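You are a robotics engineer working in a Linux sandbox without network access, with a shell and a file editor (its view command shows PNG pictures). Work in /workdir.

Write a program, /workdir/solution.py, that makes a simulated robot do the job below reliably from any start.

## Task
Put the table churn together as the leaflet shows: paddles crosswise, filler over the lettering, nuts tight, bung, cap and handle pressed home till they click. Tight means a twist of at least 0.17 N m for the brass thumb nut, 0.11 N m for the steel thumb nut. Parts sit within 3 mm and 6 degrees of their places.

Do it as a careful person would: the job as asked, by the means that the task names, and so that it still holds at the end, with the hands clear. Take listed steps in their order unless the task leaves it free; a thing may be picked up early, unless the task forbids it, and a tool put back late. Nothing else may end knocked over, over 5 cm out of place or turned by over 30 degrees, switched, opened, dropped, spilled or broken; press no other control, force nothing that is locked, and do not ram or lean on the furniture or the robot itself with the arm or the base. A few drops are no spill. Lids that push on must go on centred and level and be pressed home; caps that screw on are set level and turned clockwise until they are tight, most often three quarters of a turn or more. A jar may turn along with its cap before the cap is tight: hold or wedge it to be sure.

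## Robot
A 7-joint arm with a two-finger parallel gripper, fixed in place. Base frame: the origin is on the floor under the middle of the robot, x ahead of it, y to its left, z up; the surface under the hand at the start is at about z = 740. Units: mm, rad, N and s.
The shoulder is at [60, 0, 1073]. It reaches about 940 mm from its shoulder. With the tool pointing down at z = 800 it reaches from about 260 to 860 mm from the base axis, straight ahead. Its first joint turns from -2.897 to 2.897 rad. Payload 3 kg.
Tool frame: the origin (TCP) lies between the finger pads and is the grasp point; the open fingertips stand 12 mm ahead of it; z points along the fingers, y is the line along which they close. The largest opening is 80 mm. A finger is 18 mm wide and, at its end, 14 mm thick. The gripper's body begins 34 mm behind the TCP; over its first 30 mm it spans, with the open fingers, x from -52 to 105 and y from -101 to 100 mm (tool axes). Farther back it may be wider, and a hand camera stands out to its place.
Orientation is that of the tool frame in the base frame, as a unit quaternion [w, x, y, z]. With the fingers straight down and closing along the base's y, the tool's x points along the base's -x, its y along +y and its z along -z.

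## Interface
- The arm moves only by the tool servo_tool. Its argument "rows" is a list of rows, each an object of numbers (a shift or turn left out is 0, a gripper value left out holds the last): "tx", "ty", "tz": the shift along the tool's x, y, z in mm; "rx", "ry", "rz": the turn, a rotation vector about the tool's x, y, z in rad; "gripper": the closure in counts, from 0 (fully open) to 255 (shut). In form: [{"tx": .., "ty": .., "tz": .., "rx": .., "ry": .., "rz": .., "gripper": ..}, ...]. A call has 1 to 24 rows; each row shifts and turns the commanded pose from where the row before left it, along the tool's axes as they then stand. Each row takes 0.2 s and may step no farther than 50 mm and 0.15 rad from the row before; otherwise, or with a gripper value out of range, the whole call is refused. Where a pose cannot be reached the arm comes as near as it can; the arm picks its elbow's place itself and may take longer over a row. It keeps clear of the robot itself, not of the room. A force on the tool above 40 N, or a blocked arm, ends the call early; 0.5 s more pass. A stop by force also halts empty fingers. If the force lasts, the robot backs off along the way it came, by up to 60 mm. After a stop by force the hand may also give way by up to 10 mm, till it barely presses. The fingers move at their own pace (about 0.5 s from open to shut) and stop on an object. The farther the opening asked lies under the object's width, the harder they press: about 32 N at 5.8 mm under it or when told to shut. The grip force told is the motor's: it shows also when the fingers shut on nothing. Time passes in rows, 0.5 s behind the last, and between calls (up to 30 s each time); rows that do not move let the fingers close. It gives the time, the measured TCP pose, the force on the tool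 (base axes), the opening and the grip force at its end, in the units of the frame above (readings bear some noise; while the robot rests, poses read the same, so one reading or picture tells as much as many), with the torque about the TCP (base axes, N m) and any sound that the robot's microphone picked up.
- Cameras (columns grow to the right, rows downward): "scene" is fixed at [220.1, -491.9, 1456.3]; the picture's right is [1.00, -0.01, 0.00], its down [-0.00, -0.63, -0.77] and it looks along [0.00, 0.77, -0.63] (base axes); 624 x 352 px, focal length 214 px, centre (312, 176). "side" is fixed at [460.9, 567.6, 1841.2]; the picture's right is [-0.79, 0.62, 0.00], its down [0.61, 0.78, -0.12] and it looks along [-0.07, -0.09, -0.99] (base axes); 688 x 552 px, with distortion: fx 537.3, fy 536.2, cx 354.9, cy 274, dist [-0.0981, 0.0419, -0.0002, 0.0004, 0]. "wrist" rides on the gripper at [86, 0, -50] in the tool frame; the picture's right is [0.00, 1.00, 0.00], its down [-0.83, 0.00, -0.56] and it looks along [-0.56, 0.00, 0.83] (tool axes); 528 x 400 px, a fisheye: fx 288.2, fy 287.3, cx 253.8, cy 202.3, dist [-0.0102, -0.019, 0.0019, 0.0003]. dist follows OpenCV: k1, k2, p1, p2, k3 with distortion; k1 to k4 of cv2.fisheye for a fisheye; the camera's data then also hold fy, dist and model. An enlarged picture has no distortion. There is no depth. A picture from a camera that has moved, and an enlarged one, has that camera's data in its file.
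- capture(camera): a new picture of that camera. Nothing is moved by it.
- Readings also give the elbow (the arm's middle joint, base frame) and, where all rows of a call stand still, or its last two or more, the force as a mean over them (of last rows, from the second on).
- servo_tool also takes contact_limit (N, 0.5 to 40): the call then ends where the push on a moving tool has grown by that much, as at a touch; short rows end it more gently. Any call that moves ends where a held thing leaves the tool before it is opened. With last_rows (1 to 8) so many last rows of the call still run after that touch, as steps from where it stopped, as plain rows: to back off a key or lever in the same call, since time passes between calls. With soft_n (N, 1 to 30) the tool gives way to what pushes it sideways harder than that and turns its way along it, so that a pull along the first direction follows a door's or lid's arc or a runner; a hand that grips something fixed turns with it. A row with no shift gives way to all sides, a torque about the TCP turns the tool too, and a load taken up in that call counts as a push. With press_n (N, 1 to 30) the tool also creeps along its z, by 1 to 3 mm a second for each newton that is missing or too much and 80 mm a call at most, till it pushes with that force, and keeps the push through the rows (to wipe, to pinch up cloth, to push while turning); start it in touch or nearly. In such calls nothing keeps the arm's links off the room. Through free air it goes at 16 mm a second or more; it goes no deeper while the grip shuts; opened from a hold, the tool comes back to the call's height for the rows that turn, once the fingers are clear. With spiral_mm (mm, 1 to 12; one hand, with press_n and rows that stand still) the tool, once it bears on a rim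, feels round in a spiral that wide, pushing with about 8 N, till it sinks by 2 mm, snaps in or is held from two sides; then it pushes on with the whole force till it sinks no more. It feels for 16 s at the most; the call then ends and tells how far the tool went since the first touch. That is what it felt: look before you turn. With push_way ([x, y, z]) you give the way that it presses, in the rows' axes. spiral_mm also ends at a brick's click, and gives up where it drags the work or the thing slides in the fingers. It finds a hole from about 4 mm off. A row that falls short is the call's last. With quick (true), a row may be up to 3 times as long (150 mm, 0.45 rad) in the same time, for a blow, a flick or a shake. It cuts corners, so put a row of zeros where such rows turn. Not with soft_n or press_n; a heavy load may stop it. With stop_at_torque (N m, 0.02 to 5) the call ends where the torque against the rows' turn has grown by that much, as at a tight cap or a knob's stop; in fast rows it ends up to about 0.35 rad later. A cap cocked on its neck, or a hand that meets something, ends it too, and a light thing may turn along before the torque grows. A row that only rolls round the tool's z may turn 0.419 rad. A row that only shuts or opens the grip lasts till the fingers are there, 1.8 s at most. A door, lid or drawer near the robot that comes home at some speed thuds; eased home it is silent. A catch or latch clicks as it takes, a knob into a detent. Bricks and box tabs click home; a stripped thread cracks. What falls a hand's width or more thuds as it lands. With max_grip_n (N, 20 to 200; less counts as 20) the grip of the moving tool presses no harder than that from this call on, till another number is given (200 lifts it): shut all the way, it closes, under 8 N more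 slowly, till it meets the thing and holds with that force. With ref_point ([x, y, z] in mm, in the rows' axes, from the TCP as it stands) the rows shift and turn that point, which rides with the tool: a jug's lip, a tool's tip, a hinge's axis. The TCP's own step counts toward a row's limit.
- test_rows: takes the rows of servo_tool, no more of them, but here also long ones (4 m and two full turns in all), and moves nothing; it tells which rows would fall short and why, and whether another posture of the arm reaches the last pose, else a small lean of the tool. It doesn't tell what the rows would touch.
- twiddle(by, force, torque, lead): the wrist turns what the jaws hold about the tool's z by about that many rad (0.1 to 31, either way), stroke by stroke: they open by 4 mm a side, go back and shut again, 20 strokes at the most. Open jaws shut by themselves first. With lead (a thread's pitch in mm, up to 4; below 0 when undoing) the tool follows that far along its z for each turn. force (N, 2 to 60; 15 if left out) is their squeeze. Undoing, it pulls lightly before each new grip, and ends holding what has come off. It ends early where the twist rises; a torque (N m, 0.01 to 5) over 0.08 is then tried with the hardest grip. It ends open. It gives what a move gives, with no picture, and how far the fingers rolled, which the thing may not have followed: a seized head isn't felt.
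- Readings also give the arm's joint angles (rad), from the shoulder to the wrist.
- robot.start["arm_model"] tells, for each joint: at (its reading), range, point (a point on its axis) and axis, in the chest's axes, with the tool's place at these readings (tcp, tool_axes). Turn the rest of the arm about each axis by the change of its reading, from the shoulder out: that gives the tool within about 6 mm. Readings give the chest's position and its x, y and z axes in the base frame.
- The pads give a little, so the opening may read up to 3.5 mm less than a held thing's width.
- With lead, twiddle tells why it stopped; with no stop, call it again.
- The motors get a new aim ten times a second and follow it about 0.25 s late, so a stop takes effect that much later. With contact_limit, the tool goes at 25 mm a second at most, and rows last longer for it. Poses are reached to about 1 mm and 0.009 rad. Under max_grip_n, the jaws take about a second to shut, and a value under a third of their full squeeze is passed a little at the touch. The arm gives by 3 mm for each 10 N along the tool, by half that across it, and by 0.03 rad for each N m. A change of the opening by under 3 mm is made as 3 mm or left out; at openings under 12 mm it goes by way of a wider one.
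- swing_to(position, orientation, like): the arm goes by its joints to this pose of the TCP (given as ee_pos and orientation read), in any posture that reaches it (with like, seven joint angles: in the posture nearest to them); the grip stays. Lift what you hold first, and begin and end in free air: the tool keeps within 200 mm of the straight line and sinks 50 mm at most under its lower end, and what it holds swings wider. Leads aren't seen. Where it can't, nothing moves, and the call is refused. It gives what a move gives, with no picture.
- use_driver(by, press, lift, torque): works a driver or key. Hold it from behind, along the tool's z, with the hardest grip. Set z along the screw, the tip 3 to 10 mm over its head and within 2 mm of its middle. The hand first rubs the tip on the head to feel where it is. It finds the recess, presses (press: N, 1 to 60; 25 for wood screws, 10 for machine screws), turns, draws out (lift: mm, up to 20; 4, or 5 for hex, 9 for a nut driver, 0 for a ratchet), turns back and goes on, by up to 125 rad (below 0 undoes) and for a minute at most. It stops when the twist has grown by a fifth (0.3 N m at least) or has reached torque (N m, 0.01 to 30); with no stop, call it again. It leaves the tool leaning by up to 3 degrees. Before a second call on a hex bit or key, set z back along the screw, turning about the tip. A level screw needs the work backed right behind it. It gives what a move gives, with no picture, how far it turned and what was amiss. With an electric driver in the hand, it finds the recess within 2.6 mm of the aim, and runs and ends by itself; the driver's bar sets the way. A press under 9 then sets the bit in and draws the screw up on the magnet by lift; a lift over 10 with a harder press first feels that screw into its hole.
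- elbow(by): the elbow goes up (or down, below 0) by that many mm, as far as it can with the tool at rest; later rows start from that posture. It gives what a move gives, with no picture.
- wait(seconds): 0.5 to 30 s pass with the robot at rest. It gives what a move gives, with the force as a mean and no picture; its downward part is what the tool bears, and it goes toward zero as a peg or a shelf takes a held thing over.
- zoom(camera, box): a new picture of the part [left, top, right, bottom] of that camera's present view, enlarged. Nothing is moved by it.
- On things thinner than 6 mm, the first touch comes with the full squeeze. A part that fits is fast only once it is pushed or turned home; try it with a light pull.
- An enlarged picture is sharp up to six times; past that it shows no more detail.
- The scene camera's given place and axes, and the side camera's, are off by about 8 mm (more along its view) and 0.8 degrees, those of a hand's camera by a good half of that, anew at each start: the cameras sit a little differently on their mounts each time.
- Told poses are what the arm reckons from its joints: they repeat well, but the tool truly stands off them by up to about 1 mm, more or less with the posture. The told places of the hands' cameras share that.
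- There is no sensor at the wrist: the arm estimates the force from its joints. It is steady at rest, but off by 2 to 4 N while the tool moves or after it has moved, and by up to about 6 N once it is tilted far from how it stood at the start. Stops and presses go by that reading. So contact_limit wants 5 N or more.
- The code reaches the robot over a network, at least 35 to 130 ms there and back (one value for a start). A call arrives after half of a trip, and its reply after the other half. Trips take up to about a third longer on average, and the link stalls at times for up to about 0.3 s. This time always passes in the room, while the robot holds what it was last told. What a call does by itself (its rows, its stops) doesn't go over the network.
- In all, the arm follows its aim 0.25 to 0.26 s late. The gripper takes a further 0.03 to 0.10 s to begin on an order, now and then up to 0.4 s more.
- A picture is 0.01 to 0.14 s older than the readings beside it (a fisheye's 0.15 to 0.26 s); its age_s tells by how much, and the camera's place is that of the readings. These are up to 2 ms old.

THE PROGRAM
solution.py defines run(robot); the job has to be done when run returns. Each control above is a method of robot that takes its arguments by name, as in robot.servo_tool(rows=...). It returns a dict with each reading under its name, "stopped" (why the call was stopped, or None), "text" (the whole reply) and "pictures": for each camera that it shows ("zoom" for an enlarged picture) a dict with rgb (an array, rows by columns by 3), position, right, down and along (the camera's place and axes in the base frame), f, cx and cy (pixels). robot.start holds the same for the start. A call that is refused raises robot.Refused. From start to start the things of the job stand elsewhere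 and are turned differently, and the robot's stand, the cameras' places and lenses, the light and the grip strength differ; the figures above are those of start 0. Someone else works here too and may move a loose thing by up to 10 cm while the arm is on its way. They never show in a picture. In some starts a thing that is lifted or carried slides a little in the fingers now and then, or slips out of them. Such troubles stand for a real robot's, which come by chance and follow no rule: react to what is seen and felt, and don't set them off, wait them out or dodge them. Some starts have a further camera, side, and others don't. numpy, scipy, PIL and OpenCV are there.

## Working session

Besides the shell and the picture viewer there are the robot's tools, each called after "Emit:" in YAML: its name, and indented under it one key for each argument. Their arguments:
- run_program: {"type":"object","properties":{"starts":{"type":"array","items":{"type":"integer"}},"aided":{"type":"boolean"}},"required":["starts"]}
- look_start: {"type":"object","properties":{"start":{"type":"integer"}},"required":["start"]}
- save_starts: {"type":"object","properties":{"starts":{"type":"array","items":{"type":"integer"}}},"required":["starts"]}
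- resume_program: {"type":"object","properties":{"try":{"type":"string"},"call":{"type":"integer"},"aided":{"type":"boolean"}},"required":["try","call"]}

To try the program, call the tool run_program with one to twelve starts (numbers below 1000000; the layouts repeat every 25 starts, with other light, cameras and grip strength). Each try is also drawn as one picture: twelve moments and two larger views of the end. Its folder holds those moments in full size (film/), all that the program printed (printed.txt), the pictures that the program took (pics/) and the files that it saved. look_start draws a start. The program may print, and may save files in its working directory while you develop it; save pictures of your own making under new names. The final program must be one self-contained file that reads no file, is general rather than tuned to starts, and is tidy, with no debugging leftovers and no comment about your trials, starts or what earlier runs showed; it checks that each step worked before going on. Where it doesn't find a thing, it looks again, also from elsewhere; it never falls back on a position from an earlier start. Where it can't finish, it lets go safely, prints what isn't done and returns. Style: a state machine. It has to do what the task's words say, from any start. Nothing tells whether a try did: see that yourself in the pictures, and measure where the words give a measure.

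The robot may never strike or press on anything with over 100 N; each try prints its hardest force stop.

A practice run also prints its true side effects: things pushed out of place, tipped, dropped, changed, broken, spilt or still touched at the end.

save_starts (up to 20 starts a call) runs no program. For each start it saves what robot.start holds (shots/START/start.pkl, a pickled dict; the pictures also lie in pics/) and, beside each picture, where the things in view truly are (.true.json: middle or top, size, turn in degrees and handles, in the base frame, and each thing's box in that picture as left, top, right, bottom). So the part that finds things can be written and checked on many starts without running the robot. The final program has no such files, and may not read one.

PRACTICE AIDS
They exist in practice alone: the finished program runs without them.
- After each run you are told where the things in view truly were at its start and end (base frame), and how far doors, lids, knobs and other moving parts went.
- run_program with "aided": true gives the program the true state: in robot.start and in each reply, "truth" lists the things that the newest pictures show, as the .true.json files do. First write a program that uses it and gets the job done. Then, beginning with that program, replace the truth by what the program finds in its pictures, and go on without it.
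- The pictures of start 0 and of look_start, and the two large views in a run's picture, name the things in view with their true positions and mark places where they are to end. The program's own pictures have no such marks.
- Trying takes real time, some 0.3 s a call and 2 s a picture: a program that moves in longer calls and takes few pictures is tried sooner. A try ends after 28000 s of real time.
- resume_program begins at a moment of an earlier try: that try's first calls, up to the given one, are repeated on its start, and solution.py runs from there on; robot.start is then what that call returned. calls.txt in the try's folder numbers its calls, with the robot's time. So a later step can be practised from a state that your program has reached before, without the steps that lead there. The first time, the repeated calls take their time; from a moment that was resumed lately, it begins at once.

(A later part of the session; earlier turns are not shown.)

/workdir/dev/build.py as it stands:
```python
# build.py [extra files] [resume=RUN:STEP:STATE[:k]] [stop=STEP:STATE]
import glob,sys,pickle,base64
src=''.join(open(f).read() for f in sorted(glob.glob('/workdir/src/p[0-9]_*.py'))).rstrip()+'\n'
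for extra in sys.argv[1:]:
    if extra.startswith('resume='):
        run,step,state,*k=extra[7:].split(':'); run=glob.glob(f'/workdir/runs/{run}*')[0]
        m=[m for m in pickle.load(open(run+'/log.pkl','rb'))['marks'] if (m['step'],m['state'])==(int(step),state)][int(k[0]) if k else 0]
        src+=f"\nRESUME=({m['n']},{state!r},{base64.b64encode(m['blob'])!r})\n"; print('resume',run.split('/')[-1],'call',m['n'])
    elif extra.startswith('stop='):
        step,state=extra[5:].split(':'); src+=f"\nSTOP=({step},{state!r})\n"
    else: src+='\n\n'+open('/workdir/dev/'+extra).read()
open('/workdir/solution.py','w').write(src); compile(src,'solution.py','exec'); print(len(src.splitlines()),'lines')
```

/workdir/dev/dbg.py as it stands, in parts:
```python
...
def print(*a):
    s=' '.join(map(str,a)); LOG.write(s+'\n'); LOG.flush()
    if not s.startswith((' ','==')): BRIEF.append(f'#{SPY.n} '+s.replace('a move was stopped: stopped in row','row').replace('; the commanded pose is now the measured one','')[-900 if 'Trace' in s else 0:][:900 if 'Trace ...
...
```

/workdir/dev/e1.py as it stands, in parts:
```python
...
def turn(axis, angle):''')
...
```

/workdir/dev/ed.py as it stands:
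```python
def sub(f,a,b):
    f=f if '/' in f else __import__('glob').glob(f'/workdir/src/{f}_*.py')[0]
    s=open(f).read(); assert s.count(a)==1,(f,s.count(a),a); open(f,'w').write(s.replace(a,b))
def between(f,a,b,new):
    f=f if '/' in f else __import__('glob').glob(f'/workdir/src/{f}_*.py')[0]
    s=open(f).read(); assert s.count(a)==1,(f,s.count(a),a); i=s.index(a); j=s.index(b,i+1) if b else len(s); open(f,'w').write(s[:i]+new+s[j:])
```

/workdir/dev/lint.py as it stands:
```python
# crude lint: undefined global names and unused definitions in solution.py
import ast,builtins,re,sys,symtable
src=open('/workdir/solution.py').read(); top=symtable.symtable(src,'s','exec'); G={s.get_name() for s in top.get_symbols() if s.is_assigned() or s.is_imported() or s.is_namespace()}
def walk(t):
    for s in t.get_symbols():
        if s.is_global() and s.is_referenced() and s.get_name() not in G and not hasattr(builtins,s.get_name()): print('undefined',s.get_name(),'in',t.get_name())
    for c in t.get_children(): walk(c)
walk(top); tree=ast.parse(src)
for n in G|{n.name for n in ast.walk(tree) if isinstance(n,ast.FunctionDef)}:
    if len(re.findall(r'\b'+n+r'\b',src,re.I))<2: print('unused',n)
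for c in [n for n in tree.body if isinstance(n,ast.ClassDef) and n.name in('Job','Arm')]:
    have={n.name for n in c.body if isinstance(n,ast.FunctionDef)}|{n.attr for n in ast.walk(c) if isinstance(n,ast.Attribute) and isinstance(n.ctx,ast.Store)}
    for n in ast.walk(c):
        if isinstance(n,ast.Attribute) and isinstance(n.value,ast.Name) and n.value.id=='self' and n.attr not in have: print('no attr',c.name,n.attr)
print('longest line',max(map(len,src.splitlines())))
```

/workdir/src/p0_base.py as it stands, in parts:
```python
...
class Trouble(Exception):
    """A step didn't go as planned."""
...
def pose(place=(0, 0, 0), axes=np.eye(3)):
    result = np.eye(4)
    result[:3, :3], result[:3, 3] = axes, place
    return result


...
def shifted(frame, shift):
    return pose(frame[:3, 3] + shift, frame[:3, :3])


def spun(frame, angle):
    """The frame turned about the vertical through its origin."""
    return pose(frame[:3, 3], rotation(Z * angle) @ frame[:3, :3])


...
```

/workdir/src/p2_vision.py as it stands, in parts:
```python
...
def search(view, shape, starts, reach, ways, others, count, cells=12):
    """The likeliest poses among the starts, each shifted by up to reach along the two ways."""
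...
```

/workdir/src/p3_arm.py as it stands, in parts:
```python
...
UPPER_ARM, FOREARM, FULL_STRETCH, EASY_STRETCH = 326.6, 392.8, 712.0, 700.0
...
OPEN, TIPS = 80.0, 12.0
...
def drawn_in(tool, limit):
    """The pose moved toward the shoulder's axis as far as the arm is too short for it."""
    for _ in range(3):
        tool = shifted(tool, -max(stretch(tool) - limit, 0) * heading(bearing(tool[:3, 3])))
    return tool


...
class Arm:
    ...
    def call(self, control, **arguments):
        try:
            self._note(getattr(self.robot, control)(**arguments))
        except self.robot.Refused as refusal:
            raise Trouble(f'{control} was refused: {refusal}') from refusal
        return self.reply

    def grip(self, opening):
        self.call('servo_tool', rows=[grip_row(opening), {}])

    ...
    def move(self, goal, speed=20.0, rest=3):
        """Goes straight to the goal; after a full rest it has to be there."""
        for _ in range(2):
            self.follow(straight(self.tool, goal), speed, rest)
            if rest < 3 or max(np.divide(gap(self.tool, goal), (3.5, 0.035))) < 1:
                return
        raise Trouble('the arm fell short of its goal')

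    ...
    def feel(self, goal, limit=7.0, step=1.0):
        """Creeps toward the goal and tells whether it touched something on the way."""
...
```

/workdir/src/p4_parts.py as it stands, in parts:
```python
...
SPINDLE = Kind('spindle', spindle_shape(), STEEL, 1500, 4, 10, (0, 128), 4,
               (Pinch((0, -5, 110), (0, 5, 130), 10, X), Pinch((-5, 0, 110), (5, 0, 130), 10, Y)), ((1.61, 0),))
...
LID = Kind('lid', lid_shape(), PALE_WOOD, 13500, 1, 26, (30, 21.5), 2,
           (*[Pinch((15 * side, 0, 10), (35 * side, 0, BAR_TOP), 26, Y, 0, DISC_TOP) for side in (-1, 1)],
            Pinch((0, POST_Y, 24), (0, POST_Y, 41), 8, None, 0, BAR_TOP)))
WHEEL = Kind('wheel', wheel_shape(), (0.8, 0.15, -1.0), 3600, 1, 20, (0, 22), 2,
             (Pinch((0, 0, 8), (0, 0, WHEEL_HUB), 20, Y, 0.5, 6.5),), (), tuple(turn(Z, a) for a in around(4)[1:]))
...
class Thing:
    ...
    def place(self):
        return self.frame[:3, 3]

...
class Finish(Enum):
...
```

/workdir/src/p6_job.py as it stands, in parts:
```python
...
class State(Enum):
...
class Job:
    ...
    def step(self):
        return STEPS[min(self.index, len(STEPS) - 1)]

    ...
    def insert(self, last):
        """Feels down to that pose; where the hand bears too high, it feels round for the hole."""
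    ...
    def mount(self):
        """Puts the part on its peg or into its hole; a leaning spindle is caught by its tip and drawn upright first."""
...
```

```bash
cd /workdir/runs; grep -n -B3 -A2 "force on the tool\|above 40\|40 N" 030_start18/log.txt | cut -c1-260 | head -20; echo; grep -v "fit#\|patch#" 030_start20/log.txt | sed -n '/mount \[lid/,/pick \[pinion/p' | cut -c1-230; grep "fit#.* \(crock\|lid\) " 030_start20/log.txt | cut -c1-100 | awk 'NR%2==0'
```

```text
201-   #442 servo_tool {'contact_limit': 7.0}  p=[522.1, 308.9, 870.9] F=[-1.0, -0.6, 2.8] M=[0.18, -0.01, 0.09] w=27.4  stopped in row 9: TOUCH
202-   proud [0.3 0.3 2.3]
203-   #443 servo_tool {'contact_limit': 14.0}  p=[522.2, 308.6, 870.6] F=[-0.4, -0.7, 3.4] M=[0.23, 0.02, 0.09] w=27.4  stopped in row 11: TOUCH
204:   #444 servo_tool {'contact_limit': 20.0}  p=[521.6, 308.2, 863.5] F=[-0.7, -0.6, 1.0] M=[0.21, -0.02, 0.07] w=27.4 {'heard': 'snap'} stopped in row 14: the force on the tool passed its limit at 40 N (the readings are from after the stop); the commanded p
205-   #445 servo_tool  [134] p=[521.6, 308.1, 863.4] F=[-0.3, -0.3, -0.5] M=[0.23, 0.06, 0.08] w=38.2  
206-== secure [bung] call 446 t=1086 wall=1553

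== mount [lid] call 223 t=460 wall=541
   held True [ 29.9   -0.03 -20.85] yaw 0.0 tilt 0.3 rot [-0.002 -0.005  0.   ] moved [-0.01 -0.63  0.03]
   #238 servo_tool {'contact_limit': 7.0}  p=[611.3, -126.0, 860.9] F=[-0.4, -0.2, -5.2] M=[-0.07, 0.21, 0.0] w=25.7  stopped in row 23: TOUCH
   proud [ 0.1 -0.3  0.2]
   #239 servo_tool  [143] p=[611.4, -126.0, 860.9] F=[0.1, 0.7, -3.7] M=[-0.12, 0.23, 0.03] w=35.8  
== secure [lid] call 240 t=502 wall=607
== check [lid] call 240 t=502 wall=607
   check lid [-0.63 -0.08  0.84] yaw -0.1 tilt 0.3
== pick [first brass nut] call 248 t=515 wall=621
   #249 servo_tool  [155] p=[683.7, -147.0, 1068.5] F=[-2.6, -1.5, -1.4] M=[0.05, -0.26, 0.0] w=31.9  
   #257 servo_tool  [255] p=[542.2, 72.1, 755.6] F=[0.2, -1.2, -1.0] M=[0.04, 0.25, -0.09] w=22.0  
== mount [first brass nut] call 258 t=541 wall=645
   held True [  0.03  -0.14 -15.63] yaw 15.1 tilt 0.2 rot [-0.001 -0.004 -0.   ] moved [-0.15 -0.    0.1 ]
   #268 servo_tool {'contact_limit': 7.0}  p=[612.7, -17.6, 881.9] F=[-0.2, -0.1, 0.2] M=[0.12, 0.13, 0.04] w=22.0  stopped in row 9: TOUCH
   #269 servo_tool {'press_n': 8.0, 'spiral_mm': 4.0, 'push_way': [-0.0042492365278295995, -0.0042372330348131315, 0.9999819947604754]}  p=[617.3, -15.3, 872.7] F=[3.6, 3.8, 1.9] M=[-0.08, 0.0, -0.16] w=21.6 {'the tool went since 
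   proud [ 4.7  2.2 -0.7]
   #270 servo_tool  [155] p=[617.3, -15.2, 872.6] F=[-1.2, 0.1, -2.5] M=[-0.06, -0.17, -0.18] w=31.6  
== secure [first brass nut] call 271 t=579 wall=742
   #281 servo_tool  [152] p=[590.6, -62.6, 991.8] F=[-1.2, 2.4, 1.3] M=[-0.08, -0.16, 0.09] w=31.6  
   #285 servo_tool {'contact_limit': 5}  p=[618.3, -15.9, 874.5] F=[-0.7, -1.7, -0.7] M=[0.29, -0.02, -0.03] w=31.6  stopped in row 12: TOUCH
   #287 servo_tool  [255, 152] p=[618.4, -17.1, 876.4] F=[-0.6, -0.3, -0.1] M=[0.03, -0.17, 0.08] w=32.6  
   #288 servo_tool  [255, 152] p=[618.9, -15.7, 874.7] F=[-1.5, 1.1, -2.3] M=[-0.17, -0.23, -0.09] w=31.9  
   #289 servo_tool  [255, 152] p=[618.4, -16.6, 875.5] F=[-1.0, -0.6, 0.8] M=[-0.01, 0.01, -0.05] w=31.9  
   #290 servo_tool  [255, 152] p=[618.2, -16.1, 875.3] F=[-1.8, -0.2, -0.1] M=[0.03, -0.1, -0.19] w=31.9  
   #291 servo_tool  [255, 152] p=[618.8, -16.8, 875.4] F=[-0.1, -2.5, -1.5] M=[0.19, -0.04, -0.13] w=32.6  
   #292 servo_tool  [255, 152] p=[618.7, -16.2, 876.0] F=[-0.6, -0.2, 0.4] M=[0.18, -0.1, -0.26] w=32.5  
   #293 servo_tool  [255, 152] p=[617.9, -16.7, 874.6] F=[-0.1, 0.2, -1.4] M=[0.06, 0.19, -0.14] w=32.6  
   #294 servo_tool  [255, 152] p=[618.4, -15.8, 875.8] F=[-1.0, -1.9, 0.3] M=[0.22, 0.0, -0.2] w=32.5  
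   #295 servo_tool  [255, 152] p=[618.7, -17.0, 875.3] F=[-1.4, 0.0, -1.0] M=[0.03, -0.08, -0.1] w=32.8  
   #296 servo_tool  [255, 152] p=[618.4, -16.3, 875.6] F=[-0.7, 0.6, -0.3] M=[0.26, -0.03, 0.01] w=32.6  
   #297 servo_tool  [255, 152] p=[618.3, -16.9, 874.9] F=[-0.6, -0.5, -3.4] M=[0.12, 0.1, -0.04] w=32.4  
   #298 servo_tool  [255, 152] p=[618.2, -15.9, 875.2] F=[-1.2, 0.2, -1.3] M=[-0.02, -0.12, -0.2] w=32.2  
   #299 servo_tool  [255, 152] p=[618.6, -16.4, 876.0] F=[1.4, 0.9, -0.8] M=[-0.1, 0.18, -0.3] w=32.4  
   #300 servo_tool  [255, 152] p=[618.4, -16.6, 875.7] F=[-2.0, 0.1, 0.3] M=[0.09, -0.2, -0.06] w=32.5  
   #301 servo_tool  [255, 152] p=[618.5, -16.6, 874.6] F=[0.3, 0.0, -1.2] M=[0.17, 0.12, -0.02] w=32.8  
   #302 servo_tool  [255, 152] p=[618.5, -16.5, 875.9] F=[-0.8, -0.7, -1.3] M=[0.33, 0.09, 0.01] w=32.5  
== check [first brass nut] call 303 t=687 wall=924
   check brass nut [0.23 0.28 1.51] yaw 0.0 tilt 0.3
== pick [second brass nut] call 311 t=699 wall=937
   #312 servo_tool  [155] p=[602.1, -18.0, 956.8] F=[-0.2, 1.0, -1.2] M=[-0.02, 0.17, -0.14] w=32.5  
   #318 servo_tool  [255] p=[479.2, -416.2, 756.7] F=[-1.3, 0.2, 0.2] M=[0.11, -0.01, -0.12] w=21.6  
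== mount [second brass nut] call 319 t=717 wall=956
   held True [  0.31  -0.11 -16.46] yaw 15.2 tilt 0.2 rot [-0.007 -0.003 -0.   ] moved [ 0.21  0.18 -0.23]
   #329 servo_tool {'contact_limit': 7.0}  p=[566.8, -160.6, 884.4] F=[-1.0, -0.2, -0.3] M=[-0.04, 0.03, 0.16] w=21.6  stopped in row 7: TOUCH
   #330 servo_tool {'press_n': 8.0, 'spiral_mm': 4.0, 'push_way': [-0.0016376102487607954, -0.0011477268410118396, 0.9999980004758872]}  p=[564.7, -162.6, 874.5] F=[-2.1, -1.9, 0.2] M=[0.06, -0.05, 0.0] w=21.6 {'the tool went sinc
   proud [-2.  -1.7  0.1]
   #331 servo_tool  [155] p=[564.7, -162.6, 874.5] F=[-1.7, -1.5, -0.1] M=[0.09, -0.02, 0.0] w=31.6  
== secure [second brass nut] call 332 t=740 wall=1004
   #336 servo_tool  [152] p=[598.9, -61.9, 992.3] F=[-1.8, -1.2, -0.6] M=[0.11, -0.11, -0.13] w=31.6  
   #340 servo_tool {'contact_limit': 5}  p=[567.6, -161.4, 874.5] F=[-2.8, -0.4, -0.4] M=[0.17, -0.21, 0.07] w=31.5  stopped in row 11: TOUCH
   #342 servo_tool  [255, 152] p=[567.2, -161.5, 875.6] F=[-2.3, -0.7, -1.1] M=[0.06, 0.04, -0.04] w=32.6  
   #343 servo_tool  [255, 152] p=[566.7, -161.7, 875.9] F=[0.6, -1.4, -1.4] M=[0.17, 0.17, -0.2] w=31.9  
   #344 servo_tool  [255, 152] p=[567.2, -161.3, 874.7] F=[-0.6, 1.8, -2.8] M=[-0.02, -0.03, -0.18] w=32.0  
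   #345 servo_tool  [255, 152] p=[566.9, -162.2, 876.3] F=[-0.7, 1.8, 0.8] M=[-0.22, 0.09, -0.06] w=31.9  
   #346 servo_tool  [255, 152] p=[566.5, -161.4, 874.8] F=[-0.5, -0.1, 0.3] M=[-0.03, -0.05, -0.17] w=32.6  
   #347 servo_tool  [255, 152] p=[566.8, -161.4, 875.6] F=[-2.3, 0.7, -0.9] M=[0.04, -0.2, 0.05] w=32.5  
   #348 servo_tool  [255, 152] p=[567.3, -161.9, 875.7] F=[0.3, -0.5, -1.1] M=[0.01, 0.15, -0.05] w=32.6  
   #349 servo_tool  [255, 152] p=[566.3, -162.0, 875.2] F=[-1.8, 0.7, -1.5] M=[-0.03, -0.22, -0.1] w=32.8  
   #350 servo_tool  [255, 152] p=[567.4, -161.6, 875.1] F=[-1.1, 0.4, 0.4] M=[0.14, -0.21, 0.03] w=31.9  
   #351 servo_tool  [255, 152] p=[567.0, -161.8, 875.9] F=[-3.1, -0.7, -1.6] M=[0.18, -0.38, -0.15] w=32.8  
   #352 servo_tool  [255, 152] p=[566.6, -161.3, 875.0] F=[-1.4, -0.6, -1.8] M=[0.02, -0.29, -0.17] w=32.5  
   #353 servo_tool  [255, 152] p=[566.3, -162.1, 875.8] F=[-0.9, -1.0, -2.2] M=[0.14, -0.14, -0.16] w=32.2  
   #354 servo_tool  [255, 152] p=[567.1, -161.5, 874.9] F=[-1.6, 1.3, -2.2] M=[-0.28, -0.04, -0.09] w=32.2  
   #355 servo_tool  [255, 152] p=[567.4, -162.1, 875.7] F=[-1.7, 0.4, -2.0] M=[-0.05, -0.16, -0.09] w=32.4  
   #356 servo_tool  [255, 152] p=[566.5, -161.7, 875.2] F=[-1.9, -0.5, -0.2] M=[0.08, -0.16, -0.16] w=32.6  
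   #357 servo_tool  [255, 152] p=[566.7, -161.6, 875.4] F=[-1.5, 1.9, -0.5] M=[-0.27, -0.07, -0.2] w=32.8  
   #365 twiddle {'by': 2.0, 'force': 25.0, 'torque': 0.1955, 'lead': 0.05}  p=[567.1, -161.6, 875.0] F=[-2.7, 0.4, -1.9] M=[-0.13, -0.22, -0.15] w=34.5 {'fingers rolled': 0.192, 'strokes': 2} the twist at the wrist rose to the tor
   #367 twiddle {'by': 2.0, 'force': 25.0, 'torque': 0.2465, 'lead': 0.05}  p=[567.0, -161.6, 875.1] F=[-0.7, 1.1, -2.8] M=[-0.1, -0.12, 0.02] w=34.5 {'fingers rolled': 0.297, 'strokes': 2} the twist at the wrist rose to the torqu
   #372 servo_tool  [152] p=[609.9, -67.4, 991.6] F=[-0.1, 0.1, 0.0] M=[-0.1, -0.12, -0.04] w=31.5  
   #376 servo_tool {'contact_limit': 5}  p=[617.7, -14.9, 875.0] F=[-1.1, 0.6, 0.3] M=[-0.22, 0.08, 0.01] w=31.5  stopped in row 10: TOUCH
   #379 twiddle {'by': 2.0, 'force': 25.0, 'torque': 0.1955, 'lead': 0.05}  p=[617.1, -16.0, 876.6] F=[-3.0, -0.5, -4.4] M=[0.1, -0.27, -0.15] w=34.5 {'fingers rolled': 0.384, 'strokes': 2} the twist at the wrist rose to the torqu
   #381 twiddle {'by': 2.0, 'force': 25.0, 'torque': 0.2465, 'lead': 0.05}  p=[617.3, -15.9, 875.6] F=[0.2, 1.1, -1.7] M=[-0.11, 0.06, -0.15] w=34.5 {'fingers rolled': 0.838, 'strokes': 2} the twist at the wrist rose to the torque
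== check [second brass nut] call 382 t=955 wall=1384
   check brass nut [-0.4   0.94  0.38] yaw -0.0 tilt 0.5
   check brass nut [-0.01  0.77  0.66] yaw 0.0 tilt 0.6
== pick [bung] call 394 t=974 wall=1403
   #395 servo_tool  [134] p=[634.8, -23.7, 957.3] F=[-1.2, 1.1, -1.4] M=[-0.01, -0.08, -0.01] w=38.5  
   #401 servo_tool  [255] p=[489.3, 257.8, 763.8] F=[-1.4, 1.0, -1.8] M=[-0.07, -0.07, -0.13] w=27.3  
== mount [bung] call 402 t=992 wall=1421
   held True [ -0.25  -0.33 -24.17] yaw -60.0 tilt 0.7 rot [ 0.005  0.001 -0.   ] moved [-0.16  0.08 -0.23]
   #413 servo_tool {'contact_limit': 7.0}  p=[628.0, -101.6, 871.4] F=[-0.9, 2.1, 0.9] M=[-0.2, -0.04, -0.03] w=27.3  stopped in row 10: TOUCH
   proud [1.  0.1 1.9]
   #414 servo_tool {'contact_limit': 14.0}  p=[626.9, -101.6, 864.5] F=[3.1, 0.3, -6.9] M=[-0.2, 0.0, -0.11] w=27.3 {'heard': 'snap'} stopped in row 14: TOUCH
   #415 servo_tool  [134] p=[626.9, -101.6, 864.6] F=[0.2, 1.0, -0.3] M=[-0.2, 0.07, -0.11] w=38.4  
== secure [bung] call 416 t=1018 wall=1482
== check [bung] call 416 t=1018 wall=1482
   check bung NONE
   check bung [-0.16  0.42  0.51] yaw 0.0 tilt 0.8
== pick [pinion] call 428 t=1037 wall=1502
   fit#92 crock 0.63 [611.46 -95.93 739.51] yaw 94.5 tilt 0.1 (0.2s)
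   fit#122 crock 0.51 [611.6  -96.03 739.68] yaw 89.5 tilt 0.1 (0.2s)
   fit#154 crock 0.66 [611.16 -95.81 739.83] yaw 89.4 tilt 0.0 (0.2s)
   fit#188 crock 0.63 [610.99 -96.03 739.73] yaw 89.3 tilt 0.0 (0.2s)
   fit#219 lid 0.67 [ 715.88 -313.47  740.31] yaw -77.4 tilt 0.0 (0.2s)
   fit#227 crock 0.59 [611.61 -95.89 739.72] yaw 89.4 tilt 0.0 (0.2s)
   fit#246 lid 0.66 [612.23 -96.15 840.82] yaw 89.5 tilt 0.3 (0.4s)
   fit#274 lid 0.16 [599.9  -89.19 839.99] yaw 78.0 tilt 0.0 (0.2s)
   fit#280 lid 0.73 [592.88 -90.1  839.74] yaw 70.9 tilt 0.0 (0.2s)
   fit#322 lid 0.64 [593.09 -88.77 840.35] yaw 70.3 tilt 0.2 (0.2s)
   fit#371 lid 0.74 [592.12 -89.15 839.89] yaw 71.1 tilt 0.0 (0.2s)
   fit#406 lid 0.63 [591.71 -89.04 840.32] yaw 70.2 tilt 0.1 (0.2s)
   fit#439 lid 0.65 [591.82 -89.3  840.67] yaw 70.2 tilt 0.1 (0.2s)
   fit#468 lid 0.63 [591.82 -89.43 840.63] yaw 70.2 tilt 0.1 (0.3s)
   fit#489 lid 0.69 [592.49 -89.05 839.88] yaw 70.4 tilt 0.0 (0.3s)
   fit#531 lid 0.59 [550.   -84.15 840.29] yaw 69.0 tilt 0.1 (0.3s)
   fit#562 lid 0.58 [550.7  -83.68 840.19] yaw 68.7 tilt 0.1 (0.3s)
   fit#612 lid 0.75 [550.17 -83.77 839.79] yaw 68.4 tilt 0.0 (0.2s)
   fit#707 lid 0.65 [549.91 -83.62 840.17] yaw 68.2 tilt 0.1 (0.2s)
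```

View /workdir/runs/030_start20/film.png

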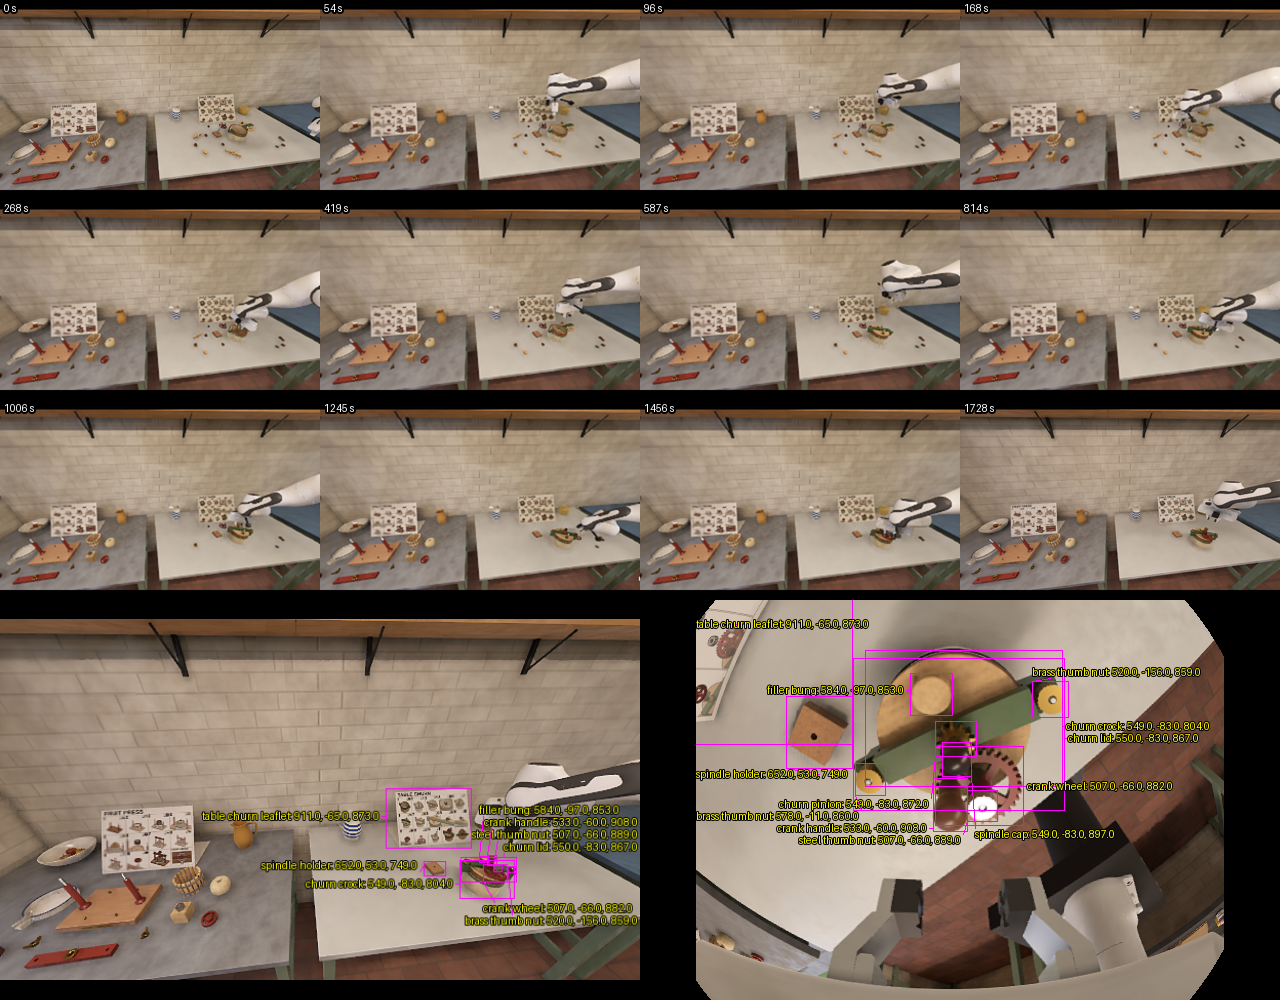

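```bash
cd /workdir/runs; sed -n '/mount \[first brass/,/#285/p' 030_start20/log.txt | cut -c1-520; grep calib 030_*/log.txt; grep -c spiral 030_*/log.txt 029_*/log.txt; for d in 030_* 029_*; do echo $d; grep -B1 -A1 "spiral_mm" $d/log.txt | grep -v '^--' | cut -c1-60,150-520 | grep "spiral\|proud" | sed 's/push_way.*p=/p=/' | cut -c1-330; done
```

```text
== mount [first brass nut] call 258 t=541 wall=645
   fit#263 brass nut 0.69 [642.63 -16.99 885.97] yaw 105.0 tilt 0.5 (0.1s)
   held True [  0.03  -0.14 -15.63] yaw 15.1 tilt 0.2 rot [-0.001 -0.004 -0.   ] moved [-0.15 -0.    0.1 ]
   fit#261 lid 0.64 [612.36 -96.14 839.95] yaw 89.6 tilt 0.0 (0.2s)
   #268 servo_tool {'contact_limit': 7.0}  p=[612.7, -17.6, 881.9] F=[-0.2, -0.1, 0.2] M=[0.12, 0.13, 0.04] w=22.0  stopped in row 9: TOUCH
   #269 servo_tool {'press_n': 8.0, 'spiral_mm': 4.0, 'push_way': [-0.0042492365278295995, -0.0042372330348131315, 0.9999819947604754]}  p=[617.3, -15.3, 872.7] F=[3.6, 3.8, 1.9] M=[-0.08, 0.0, -0.16] w=21.6 {'the tool went since the first touch': [4.0, 1.9, -1.0]} 
   proud [ 4.7  2.2 -0.7]
   #270 servo_tool  [155] p=[617.3, -15.2, 872.6] F=[-1.2, 0.1, -2.5] M=[-0.06, -0.17, -0.18] w=31.6  
== secure [first brass nut] call 271 t=579 wall=742
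   fit#274 lid 0.16 [599.9  -89.19 839.99] yaw 78.0 tilt 0.0 (0.2s)
   fit#277 lid 0.73 [593.35 -89.76 839.75] yaw 70.9 tilt 0.0 (4.3s)
   fit#280 lid 0.73 [592.88 -90.1  839.74] yaw 70.9 tilt 0.0 (0.2s)
   #281 servo_tool  [152] p=[590.6, -62.6, 991.8] F=[-1.2, 2.4, 1.3] M=[-0.08, -0.16, 0.09] w=31.6  
   #285 servo_tool {'contact_limit': 5}  p=[618.3, -15.9, 874.5] F=[-0.7, -1.7, -0.7] M=[0.29, -0.02, -0.03] w=31.6  stopped in row 12: TOUCH
030_start18/log.txt:   calib 0.66 [ 83.31   2.23 -46.94] [542.1 340.3 739.7]
030_start20/log.txt:   calib 0.65 [ 90.38  -5.26 -58.82] [611.3 -95.6 740.1]
030_start21/log.txt:   calib 0.64 [ 89.25  -2.46 -53.82] [506.1 491.2 740.3]
030_start22/log.txt:   calib 0.66 [ 89.55   2.14 -53.54] [577.5 329.4 739.7]
030_start23/log.txt:   calib 0.65 [ 80.87   2.55 -42.59] [474.5 486.4 740.4]
030_start8/log.txt:   calib 0.52 [ 85.21  -4.37 -46.85] [551.7 569.9 740.2]
030_start18/log.txt:0
030_start20/log.txt:2
030_start21/log.txt:0
030_start22/log.txt:1
030_start23/log.txt:1
030_start8/log.txt:1
029_start10/log.txt:3
029_start17/log.txt:0
029_start18/log.txt:0
029_start19/log.txt:1
029_start2/log.txt:0
029_start8/log.txt:0
030_start18
030_start20
   #269 servo_tool {'press_n': 8.0, 'spiral_mm': 4.0, 'push_5.3, 872.7] F=[3.6, 3.8, 1.9] M=[-0.08, 0.0, -0.16] w=21.6 {'the tool went since the first touch': [4.0, 1.9, -1.0]} 
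   proud [ 4.7  2.2 -0.7]
   #330 servo_tool {'press_n': 8.0, 'spiral_mm': 4.0, 'push_62.6, 874.5] F=[-2.1, -1.9, 0.2] M=[0.06, -0.05, 0.0] w=21.6 {'the tool went since the first touch': [-2.2, -1.9, -10.0]} stopped in row 3: it sank and bears again, or is held from two sides; the commanded pose is now the measured one
   proud [-2.  -1.7  0.1]
030_start21
030_start22
   #299 servo_tool {'press_n': 8.0, 'spiral_mm': 4.0, 'push_, 873.6] F=[9.6, 3.0, 6.7] M=[0.1, 0.09, 0.01] w=21.8 {'the tool went since the first touch': [4.6, -6.7, -0.2]} 
   proud [ 4.5 -7.3 -0.1]
030_start23
   #577 servo_tool {'press_n': 8.0, 'spiral_mm': 4.0, 'push_, 902.9] F=[4.5, 6.7, 6.3] M=[0.09, -0.28, 0.12] w=19.8 {'the tool went since the first touch': [8.3, -5.2, -0.4]} 
   proud [ 8.4 -5.5 -0.7]
030_start8
   #363 servo_tool {'press_n': 8.0, 'spiral_mm': 4.0, 'push_, 872.6] F=[-0.2, 0.8, 1.3] M=[-0.19, -0.05, -0.06] w=22.0 {'the tool went since the first touch': [-0.2, -1.4, -9.4]} stopped in row 3: it sank and bears again, or is held from two sides; the commanded pose is now the measured one
   proud [-0.7 -1.2  0.3]
029_start10
   #333 servo_tool {'press_n': 8.0, 'spiral_mm': 4.0, 'push_.0, 873.7] F=[1.6, 0.5, 1.4] M=[-0.12, 0.12, -0.11] w=21.7 {'the tool went since the first touch': [-0.2, -0.2, -8.3]} stopped in row 3: it sank and bears again, or is held from two sides; the commanded pose is now the measured one
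   proud [-0.1 -0.7  0.6]
   #457 servo_tool {'press_n': 8.0, 'spiral_mm': 4.0, 'push_7, 883.9] F=[-0.8, 0.1, 1.5] M=[-0.06, -0.07, -0.06] w=19.8 {'the tool went since the first touch': [-1.7, -1.1, -20.7]} stopped in row 3: it sank and bears again, or is held from two sides; the commanded pose is now the measured one
   proud [-1.2 -1.7  0. ]
   #594 servo_tool {'press_n': 8.0, 'spiral_mm': 4.0, 'push_2, 903.3] F=[8.6, 2.5, 6.4] M=[-0.02, 0.01, -0.09] w=19.8 {'the tool went since the first touch': [5.8, -9.1, -0.1]} 
   proud [ 5.9 -9.3 -0.4]
029_start17
029_start18
029_start19
   #256 servo_tool {'press_n': 8.0, 'spiral_mm': 4.0, 'push_.9, 873.8] F=[-1.2, -0.2, -0.7] M=[-0.09, -0.09, 0.03] w=22.1 {'the tool went since the first touch': [-0.1, -0.9, -8.8]} stopped in row 3: it sank and bears again, or is held from two sides; the commanded pose is now the measured one
   proud [ 0.1 -1.3  0.6]
029_start2
029_start8
```

```bash
cd /workdir/dev; python3 - <<'E'
from ed import *
between('p6','''    def insert(self, last):''','''    def mount(self):''','''    def insert(self, last):
        """Feels down to that pose; where the hand bears too high, it pushes harder and then feels round for the hole."""
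        arm, slides, firmly = self.arm, self.step.finish is Finish.SLIDE, False
        for _ in range(10 if self.step.kind is WHEEL else 6):
            touched = arm.feel(shifted(last, (0 if slides else -6) * Z), 13 if firmly else 7)
            proud = arm.tool[2, 3] - last[2, 3]
            if not (slides or arm.clicks or touched and proud > -4):
                raise Trouble('the part does not bear on its seat')
            if proud < 3:
                return
            if self.step.kind is WHEEL and proud < 10:
                last, firmly = spun(last, 0.035), False
                arm.move(spun(shifted(arm.tool, 4 * Z), 0.035), speed=3)
                continue
            if firmly:
                arm.call('servo_tool', rows=[{}] * 3, press_n=8.0, spiral_mm=4.0, push_way=(-arm.tool[2, :3]).tolist())
                if arm.tool[2, 3] - last[2, 3] < 3:
                    return
                last = pose((*arm.tool[:2, 3], last[2, 3]), last[:3, :3])
            firmly = not firmly
        raise Trouble('the part does not go on')

''')
E
python3 build.py; python3 lint.py; cat falls.py | head -60; cd ../runs; for d in 030_*; do echo $d; grep "check \(wheel\|handle\|cap\|bung\|steel\)" $d/log.txt | tr '\n' ';' | tr -s ' '; echo; grep -A12 "mount \[wheel" $d/log.txt | grep "TOUCH\|proud" | cut -c1-110; done
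```

```text
2010 lines
longest line 143
from real import *
rng=np.random.default_rng(int(sys.argv[2]) if len(sys.argv)>2 else 0)
for i,step in enumerate(STEPS):
    for att in step.kind.falls:
        J=load(sys.argv[1]); J.index=i
        for J.index in range(i):
            p=[t for t in J.things if t.kind is J.step.kind and not t.mounted][0]; p.frame=J.seats()[0]; p.mounted=True
        J.index=i; J.part=p=[t for t in J.things if t.kind is step.kind and not t.mounted][0]
        sp=J.free_spots(); R=resting_poses(p.kind,sp[rng.integers(len(sp))],*att); p.frame=R[rng.integers(len(R))]; out=[]; t=time.time()
        for k in range(5):
            g=J.direct_grasp(p.frame)
            if g: out.append(f'ok {tilt_of(g.tool@DOWN):.1f}'); break
            r=J.plan_restaging()
            if not r: out.append('FAIL'); break
            g,F=r
            tool=F@inverse(p.frame)@g.tool; ln=lambda t:np.degrees(np.arcsin(-t[2,0])).round()
            out.append(f'w{g.width} {ln(g.tool):.0f}>{ln(tool):.0f} t{tilt_of(F):.2f}'); p.frame=settled(p.kind,F)
        print(step.name,np.round(att,2),out,f'{time.time()-t:.0f}s',flush=True)
030_start18
 check bung [ 0.43 0.25 -0.57] yaw 0.0 tilt 0.5; check cap [ 0.66 -0.92 1.23] yaw 0.0 tilt 0.4; check wheel [-0.14 0.04 0.09] yaw 0.4 tilt 0.2; check steel nut [ 0.04 0.19 -0.75] yaw 0.0 tilt 0.3; check handle [-0.29 -0.99 -1.3 ] yaw -0.0 tilt 1.0;
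   #553 servo_tool {'contact_limit': 7.0}  p=[570.5, 376.6, 884.5] F=[-0.1, 0.0, 0.6] M=[0.28, 0.17, 0.16] w=1
   proud [ 0.1 -0.6  0.9]
030_start20
 check bung NONE; check bung [-0.16 0.42 0.51] yaw 0.0 tilt 0.8; check cap [-0.63 0.6 0.88] yaw 0.0 tilt 0.7; check wheel [-0.01 -0.21 1.05] yaw -0.0 tilt 0.3; check steel nut [-0.44 -0.05 0.34] yaw 0.0 tilt 0.3; check handle [-0.53 0.92 -0.72] yaw 0.0 tilt 0.3;
   #540 servo_tool {'contact_limit': 7.0}  p=[507.6, -67.3, 884.4] F=[-1.8, 1.2, -1.3] M=[-0.12, -0.22, 0.05] 
   proud [0.1 0.1 0.1]
030_start21
 check bung [-0.42 -0.67 -0.73] yaw -0.0 tilt 1.8; check cap [-0.23 -0.7 0.95] yaw 0.0 tilt 1.1; check wheel [0.06 0.14 0.58] yaw 0.5 tilt 0.4; check steel nut [-0.05 -0.67 -0.7 ] yaw -0.0 tilt 0.4; check handle [-0.01 0.79 -0.11] yaw 0.0 tilt 0.2;
   #569 servo_tool {'contact_limit': 7.0}  p=[473.6, 458.4, 884.9] F=[-1.2, 0.7, 0.2] M=[-0.13, 0.18, 0.24] w=
   proud [0.3 0.3 0.1]
030_start22
 check bung [ 0.18 -0.01 -0.18] yaw -0.0 tilt 0.2; check cap [-1.28 0.57 0.87] yaw 0.0 tilt 0.9; check wheel [0.28 0.56 0.93] yaw 0.2 tilt 0.1; check steel nut [-0.05 -0.17 0.03] yaw -0.0 tilt 0.5; check handle [ 0.32 0.11 -1.04] yaw -0.0 tilt 0.2;
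   #551 servo_tool {'contact_limit': 7.0}  p=[548.8, 365.5, 883.3] F=[-0.7, -0.7, 0.7] M=[0.14, 0.06, 0.13] w=
   proud [0.1 0.2 0.2]
030_start23
 check bung [ 0.01 -0.19 -0.26] yaw 0.0 tilt 0.4; check cap [ 1.04 -2.61 1.62] yaw -0.0 tilt 1.3; check wheel [ 0.27 -0.3 0.18] yaw -0.1 tilt 0.3; check steel nut [ 0.36 -0.22 0.01] yaw -0.0 tilt 0.5; check handle [-0.26 0.03 -0.66] yaw -0.0 tilt 0.1;
   #545 servo_tool {'contact_limit': 7.0}  p=[501.7, 520.5, 884.5] F=[-1.8, -0.2, 0.9] M=[-0.02, -0.16, 0.05] 
   proud [-0.1 -0.4  1.2]
030_start8
 check bung [-0.06 0.3 -0.52] yaw 0.0 tilt 0.2; check cap [-0.79 0.68 0.48] yaw -0.0 tilt 0.5; check wheel [0.33 0.51 0.71] yaw 0.4 tilt 0.4; check steel nut [-0.37 -0.07 -0.72] yaw 0.0 tilt 0.3; check handle [ 0.36 -0.36 -0.37] yaw -0.0 tilt 0.5;
   #615 servo_tool {'contact_limit': 7.0}  p=[480.9, 554.7, 883.8] F=[0.0, 0.6, 1.4] M=[-0.25, 0.11, -0.18] w=
   proud [-0.2  0.2  0.3]
```

```bash
cd /workdir/runs; grep -H "held thing left" */log.txt | grep "#" | sed 's/F=.*w=/w=/; s/; the commanded.*//' | cut -c1-170; grep -c "" */log.txt | wc -l; grep -H "held True" */log.txt | awk '{print}' | python3 -c "
import sys,re
for l in sys.stdin:
    m=re.search(r'rot \[(.*)\] moved \[(.*)\]',l)
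    if not m: continue
    r=[float(x) for x in m.group(1).split()]; d=[float(x) for x in m.group(2).split()]
    if max(map(abs,r))>0.04 or max(map(abs,d))>2: print(l.strip()[:170])
"; grep -H "held False" */log.txt | cut -c1-150
```

```text
026_start3/log.txt:   #237 servo_tool   p=[717.8, 215.8, 791.4] w=0.0  stopped in row 8: the held thing left the tool
026_start3/log.txt:   #314 servo_tool   p=[326.2, 353.1, 923.4] w=0.0 {'heard': 'thud'} stopped in row 6: the held thing left the tool
028_start9/log.txt:   #229 servo_tool   p=[181.8, 552.1, 790.3] w=0.0  stopped in row 6: the held thing left the tool
028_start9/log.txt:   #277 servo_tool   p=[183.0, 551.4, 899.9] w=0.0  stopped in row 4: the held thing left the tool
028_start9/log.txt:   #324 servo_tool   p=[183.0, 553.1, 790.9] w=0.0  stopped in row 8: the held thing left the tool
029_start10/log.txt:   #671 servo_tool   p=[624.1, 202.0, 957.1] w=0.0 {'heard': 'thud'} stopped in row 5: the held thing left the tool
029_start2/log.txt:   #336 servo_tool   p=[352.9, 534.4, 869.7] w=0.0  stopped in row 4: the held thing left the tool
029_start8/log.txt:   #100 servo_tool   p=[440.6, 687.4, 901.9] w=0.0  stopped in row 7: the held thing left the tool
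030_start8/log.txt:   #272 servo_tool   p=[42.4, 752.5, 930.6] w=0.0  stopped in row 6: the held thing left the tool
31
026_start4/log.txt:   held True [ 3.191e+01 -1.000e-02 -1.750e+01] yaw 180.0 tilt 7.4 rot [-0.004 -0.123 -0.002] moved [-1.75  0.14 -4.06]
026_start6/log.txt:   held True [ 33.01  -0.07 -14.87] yaw -0.1 tilt 12.7 rot [-0.013 -0.22   0.002] moved [-2.71  0.13 -7.28]
026_start6/log.txt:   held True [ 30.03  -0.06 -22.95] yaw -0.0 tilt 2.6 rot [-0.003  0.044  0.002] moved [0.07 0.46 1.95]
026_start6/log.txt:   held True [ -0.03  -0.07 -26.29] yaw 0.1 tilt 2.5 rot [-0.006  0.044  0.001] moved [0.69 0.4  3.68]
026_start6/log.txt:   held True [  0.8   -0.24 -36.22] yaw -134.8 tilt 1.9 rot [-0.005 -0.052 -0.   ] moved [-1.42  0.15 -0.05]
028_start10/log.txt:   held True [-2.00e-02 -7.00e-02 -2.44e+01] yaw 0.1 tilt 0.0 rot [-0.006 -0.001  0.003] moved [0.15 0.64 2.56]
028_start15/log.txt:   held True [ 15.85 -30.02 -51.92] yaw 49.3 tilt 26.1 rot [0.025 0.061 0.08 ] moved [ 4.94 -2.57  1.25]
028_start7/log.txt:   held True [ 28.58   0.03 -26.16] yaw -180.0 tilt 5.7 rot [-0.002  0.101 -0.004] moved [0.94 0.17 4.51]
028_start9/log.txt:   held True [ -0.18   0.   -25.01] yaw -0.0 tilt 0.3 rot [-0.003  0.001 -0.   ] moved [0.19 0.16 3.57]
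029_start10/log.txt:   held True [ 1.900e-01  1.000e-02 -2.372e+01] yaw 0.0 tilt 0.2 rot [-0.005 -0.     0.001] moved [ 0.02 -0.47  2.25]
029_start10/log.txt:   held True [ 28.07   0.14 -27.15] yaw -179.9 tilt 7.1 rot [-0.007  0.122 -0.002] moved [ 1.82 -0.86  5.36]
029_start10/log.txt:   held True [ -0.47  -0.06 -25.5 ] yaw 0.1 tilt 1.6 rot [-0.002  0.035 -0.005] moved [ 0.57 -0.45  2.73]
029_start17/log.txt:   held True [-56.44 -19.79 -12.91] yaw -64.4 tilt 33.2 rot [ 0.011 -0.065  0.022] moved [-0.62  1.    2.96]
029_start19/log.txt:   held True [  0.45  -0.04 -25.91] yaw -180.0 tilt 3.5 rot [-0.003 -0.047  0.004] moved [-0.15  0.08  3.12]
029_start19/log.txt:   held True [  2.1   -0.2  -26.57] yaw 179.8 tilt 7.9 rot [ 0.004 -0.141  0.   ] moved [-2.21 -0.08  4.39]
030_start20/log.txt:   held True [-27.2   -0.19 -23.5 ] yaw 0.5 tilt 59.6 rot [ 0.011 -0.05  -0.   ] moved [-0.83 -0.17  0.87]
030_start8/log.txt:   held True [ 29.97   0.16 -27.78] yaw 0.4 tilt 22.9 rot [-0.008  0.081 -0.007] moved [ 1.95 -0.15 -0.18]
030_start8/log.txt:   held True [ 1.000e-02 -1.600e-01 -1.721e+01] yaw -45.2 tilt 0.5 rot [ 0.003  0.007 -0.   ] moved [ 0.62 -0.53  2.45]
028_start2/log.txt:   held False [-59.45   4.5   -5.78] yaw -96.1 tilt 36.9 rot [0. 0. 0.] moved [0. 0. 0.]
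029_start2/log.txt:   held False [-59.46   5.07  -6.  ] yaw -96.2 tilt 36.5 rot [0. 0. 0.] moved [0. 0. 0.]
030_start8/log.txt:   held False [ 39.7  -17.32 -41.96] yaw 68.2 tilt 4.7 rot [0. 0. 0.] moved [0. 0. 0.]
```

```bash
cd /workdir/dev; cat > drop.py <<'E'
# ---- practice only: lets each part fall once, to exercise the recovery
_pick=Job.pick; DROPPED=set(); LIMIT=9000; SKIP=()
def pick_(self):
    state=_pick(self)
    if state is State.MOUNT and self.index not in DROPPED and self.index not in SKIP:
        DROPPED.add(self.index); arm=self.arm; rng=np.random.default_rng(int(abs(self.part.place[0])*7)+self.index)
        lean=rng.uniform(-.4,.4)*(.4 if self.part.kind in (LID,WHEEL,SPINDLE) else 1)
        arm.move(drawn_in(shifted(arm.tool,rng.uniform(20,160)*Z),EASY_STRETCH),rest=1)
        arm.move(drawn_in(arm.tool@turn(Y,lean),FULL_STRETCH),rest=1); arm.grip(OPEN)
        print(f'   dropped from {arm.tool[:3,3].round()} lean {lean:.2f}')
        raise Trouble('DROP')
    return state
Job.pick=pick_
E
python3 build.py dbg.py drop.py
```

```text
2154 lines
```

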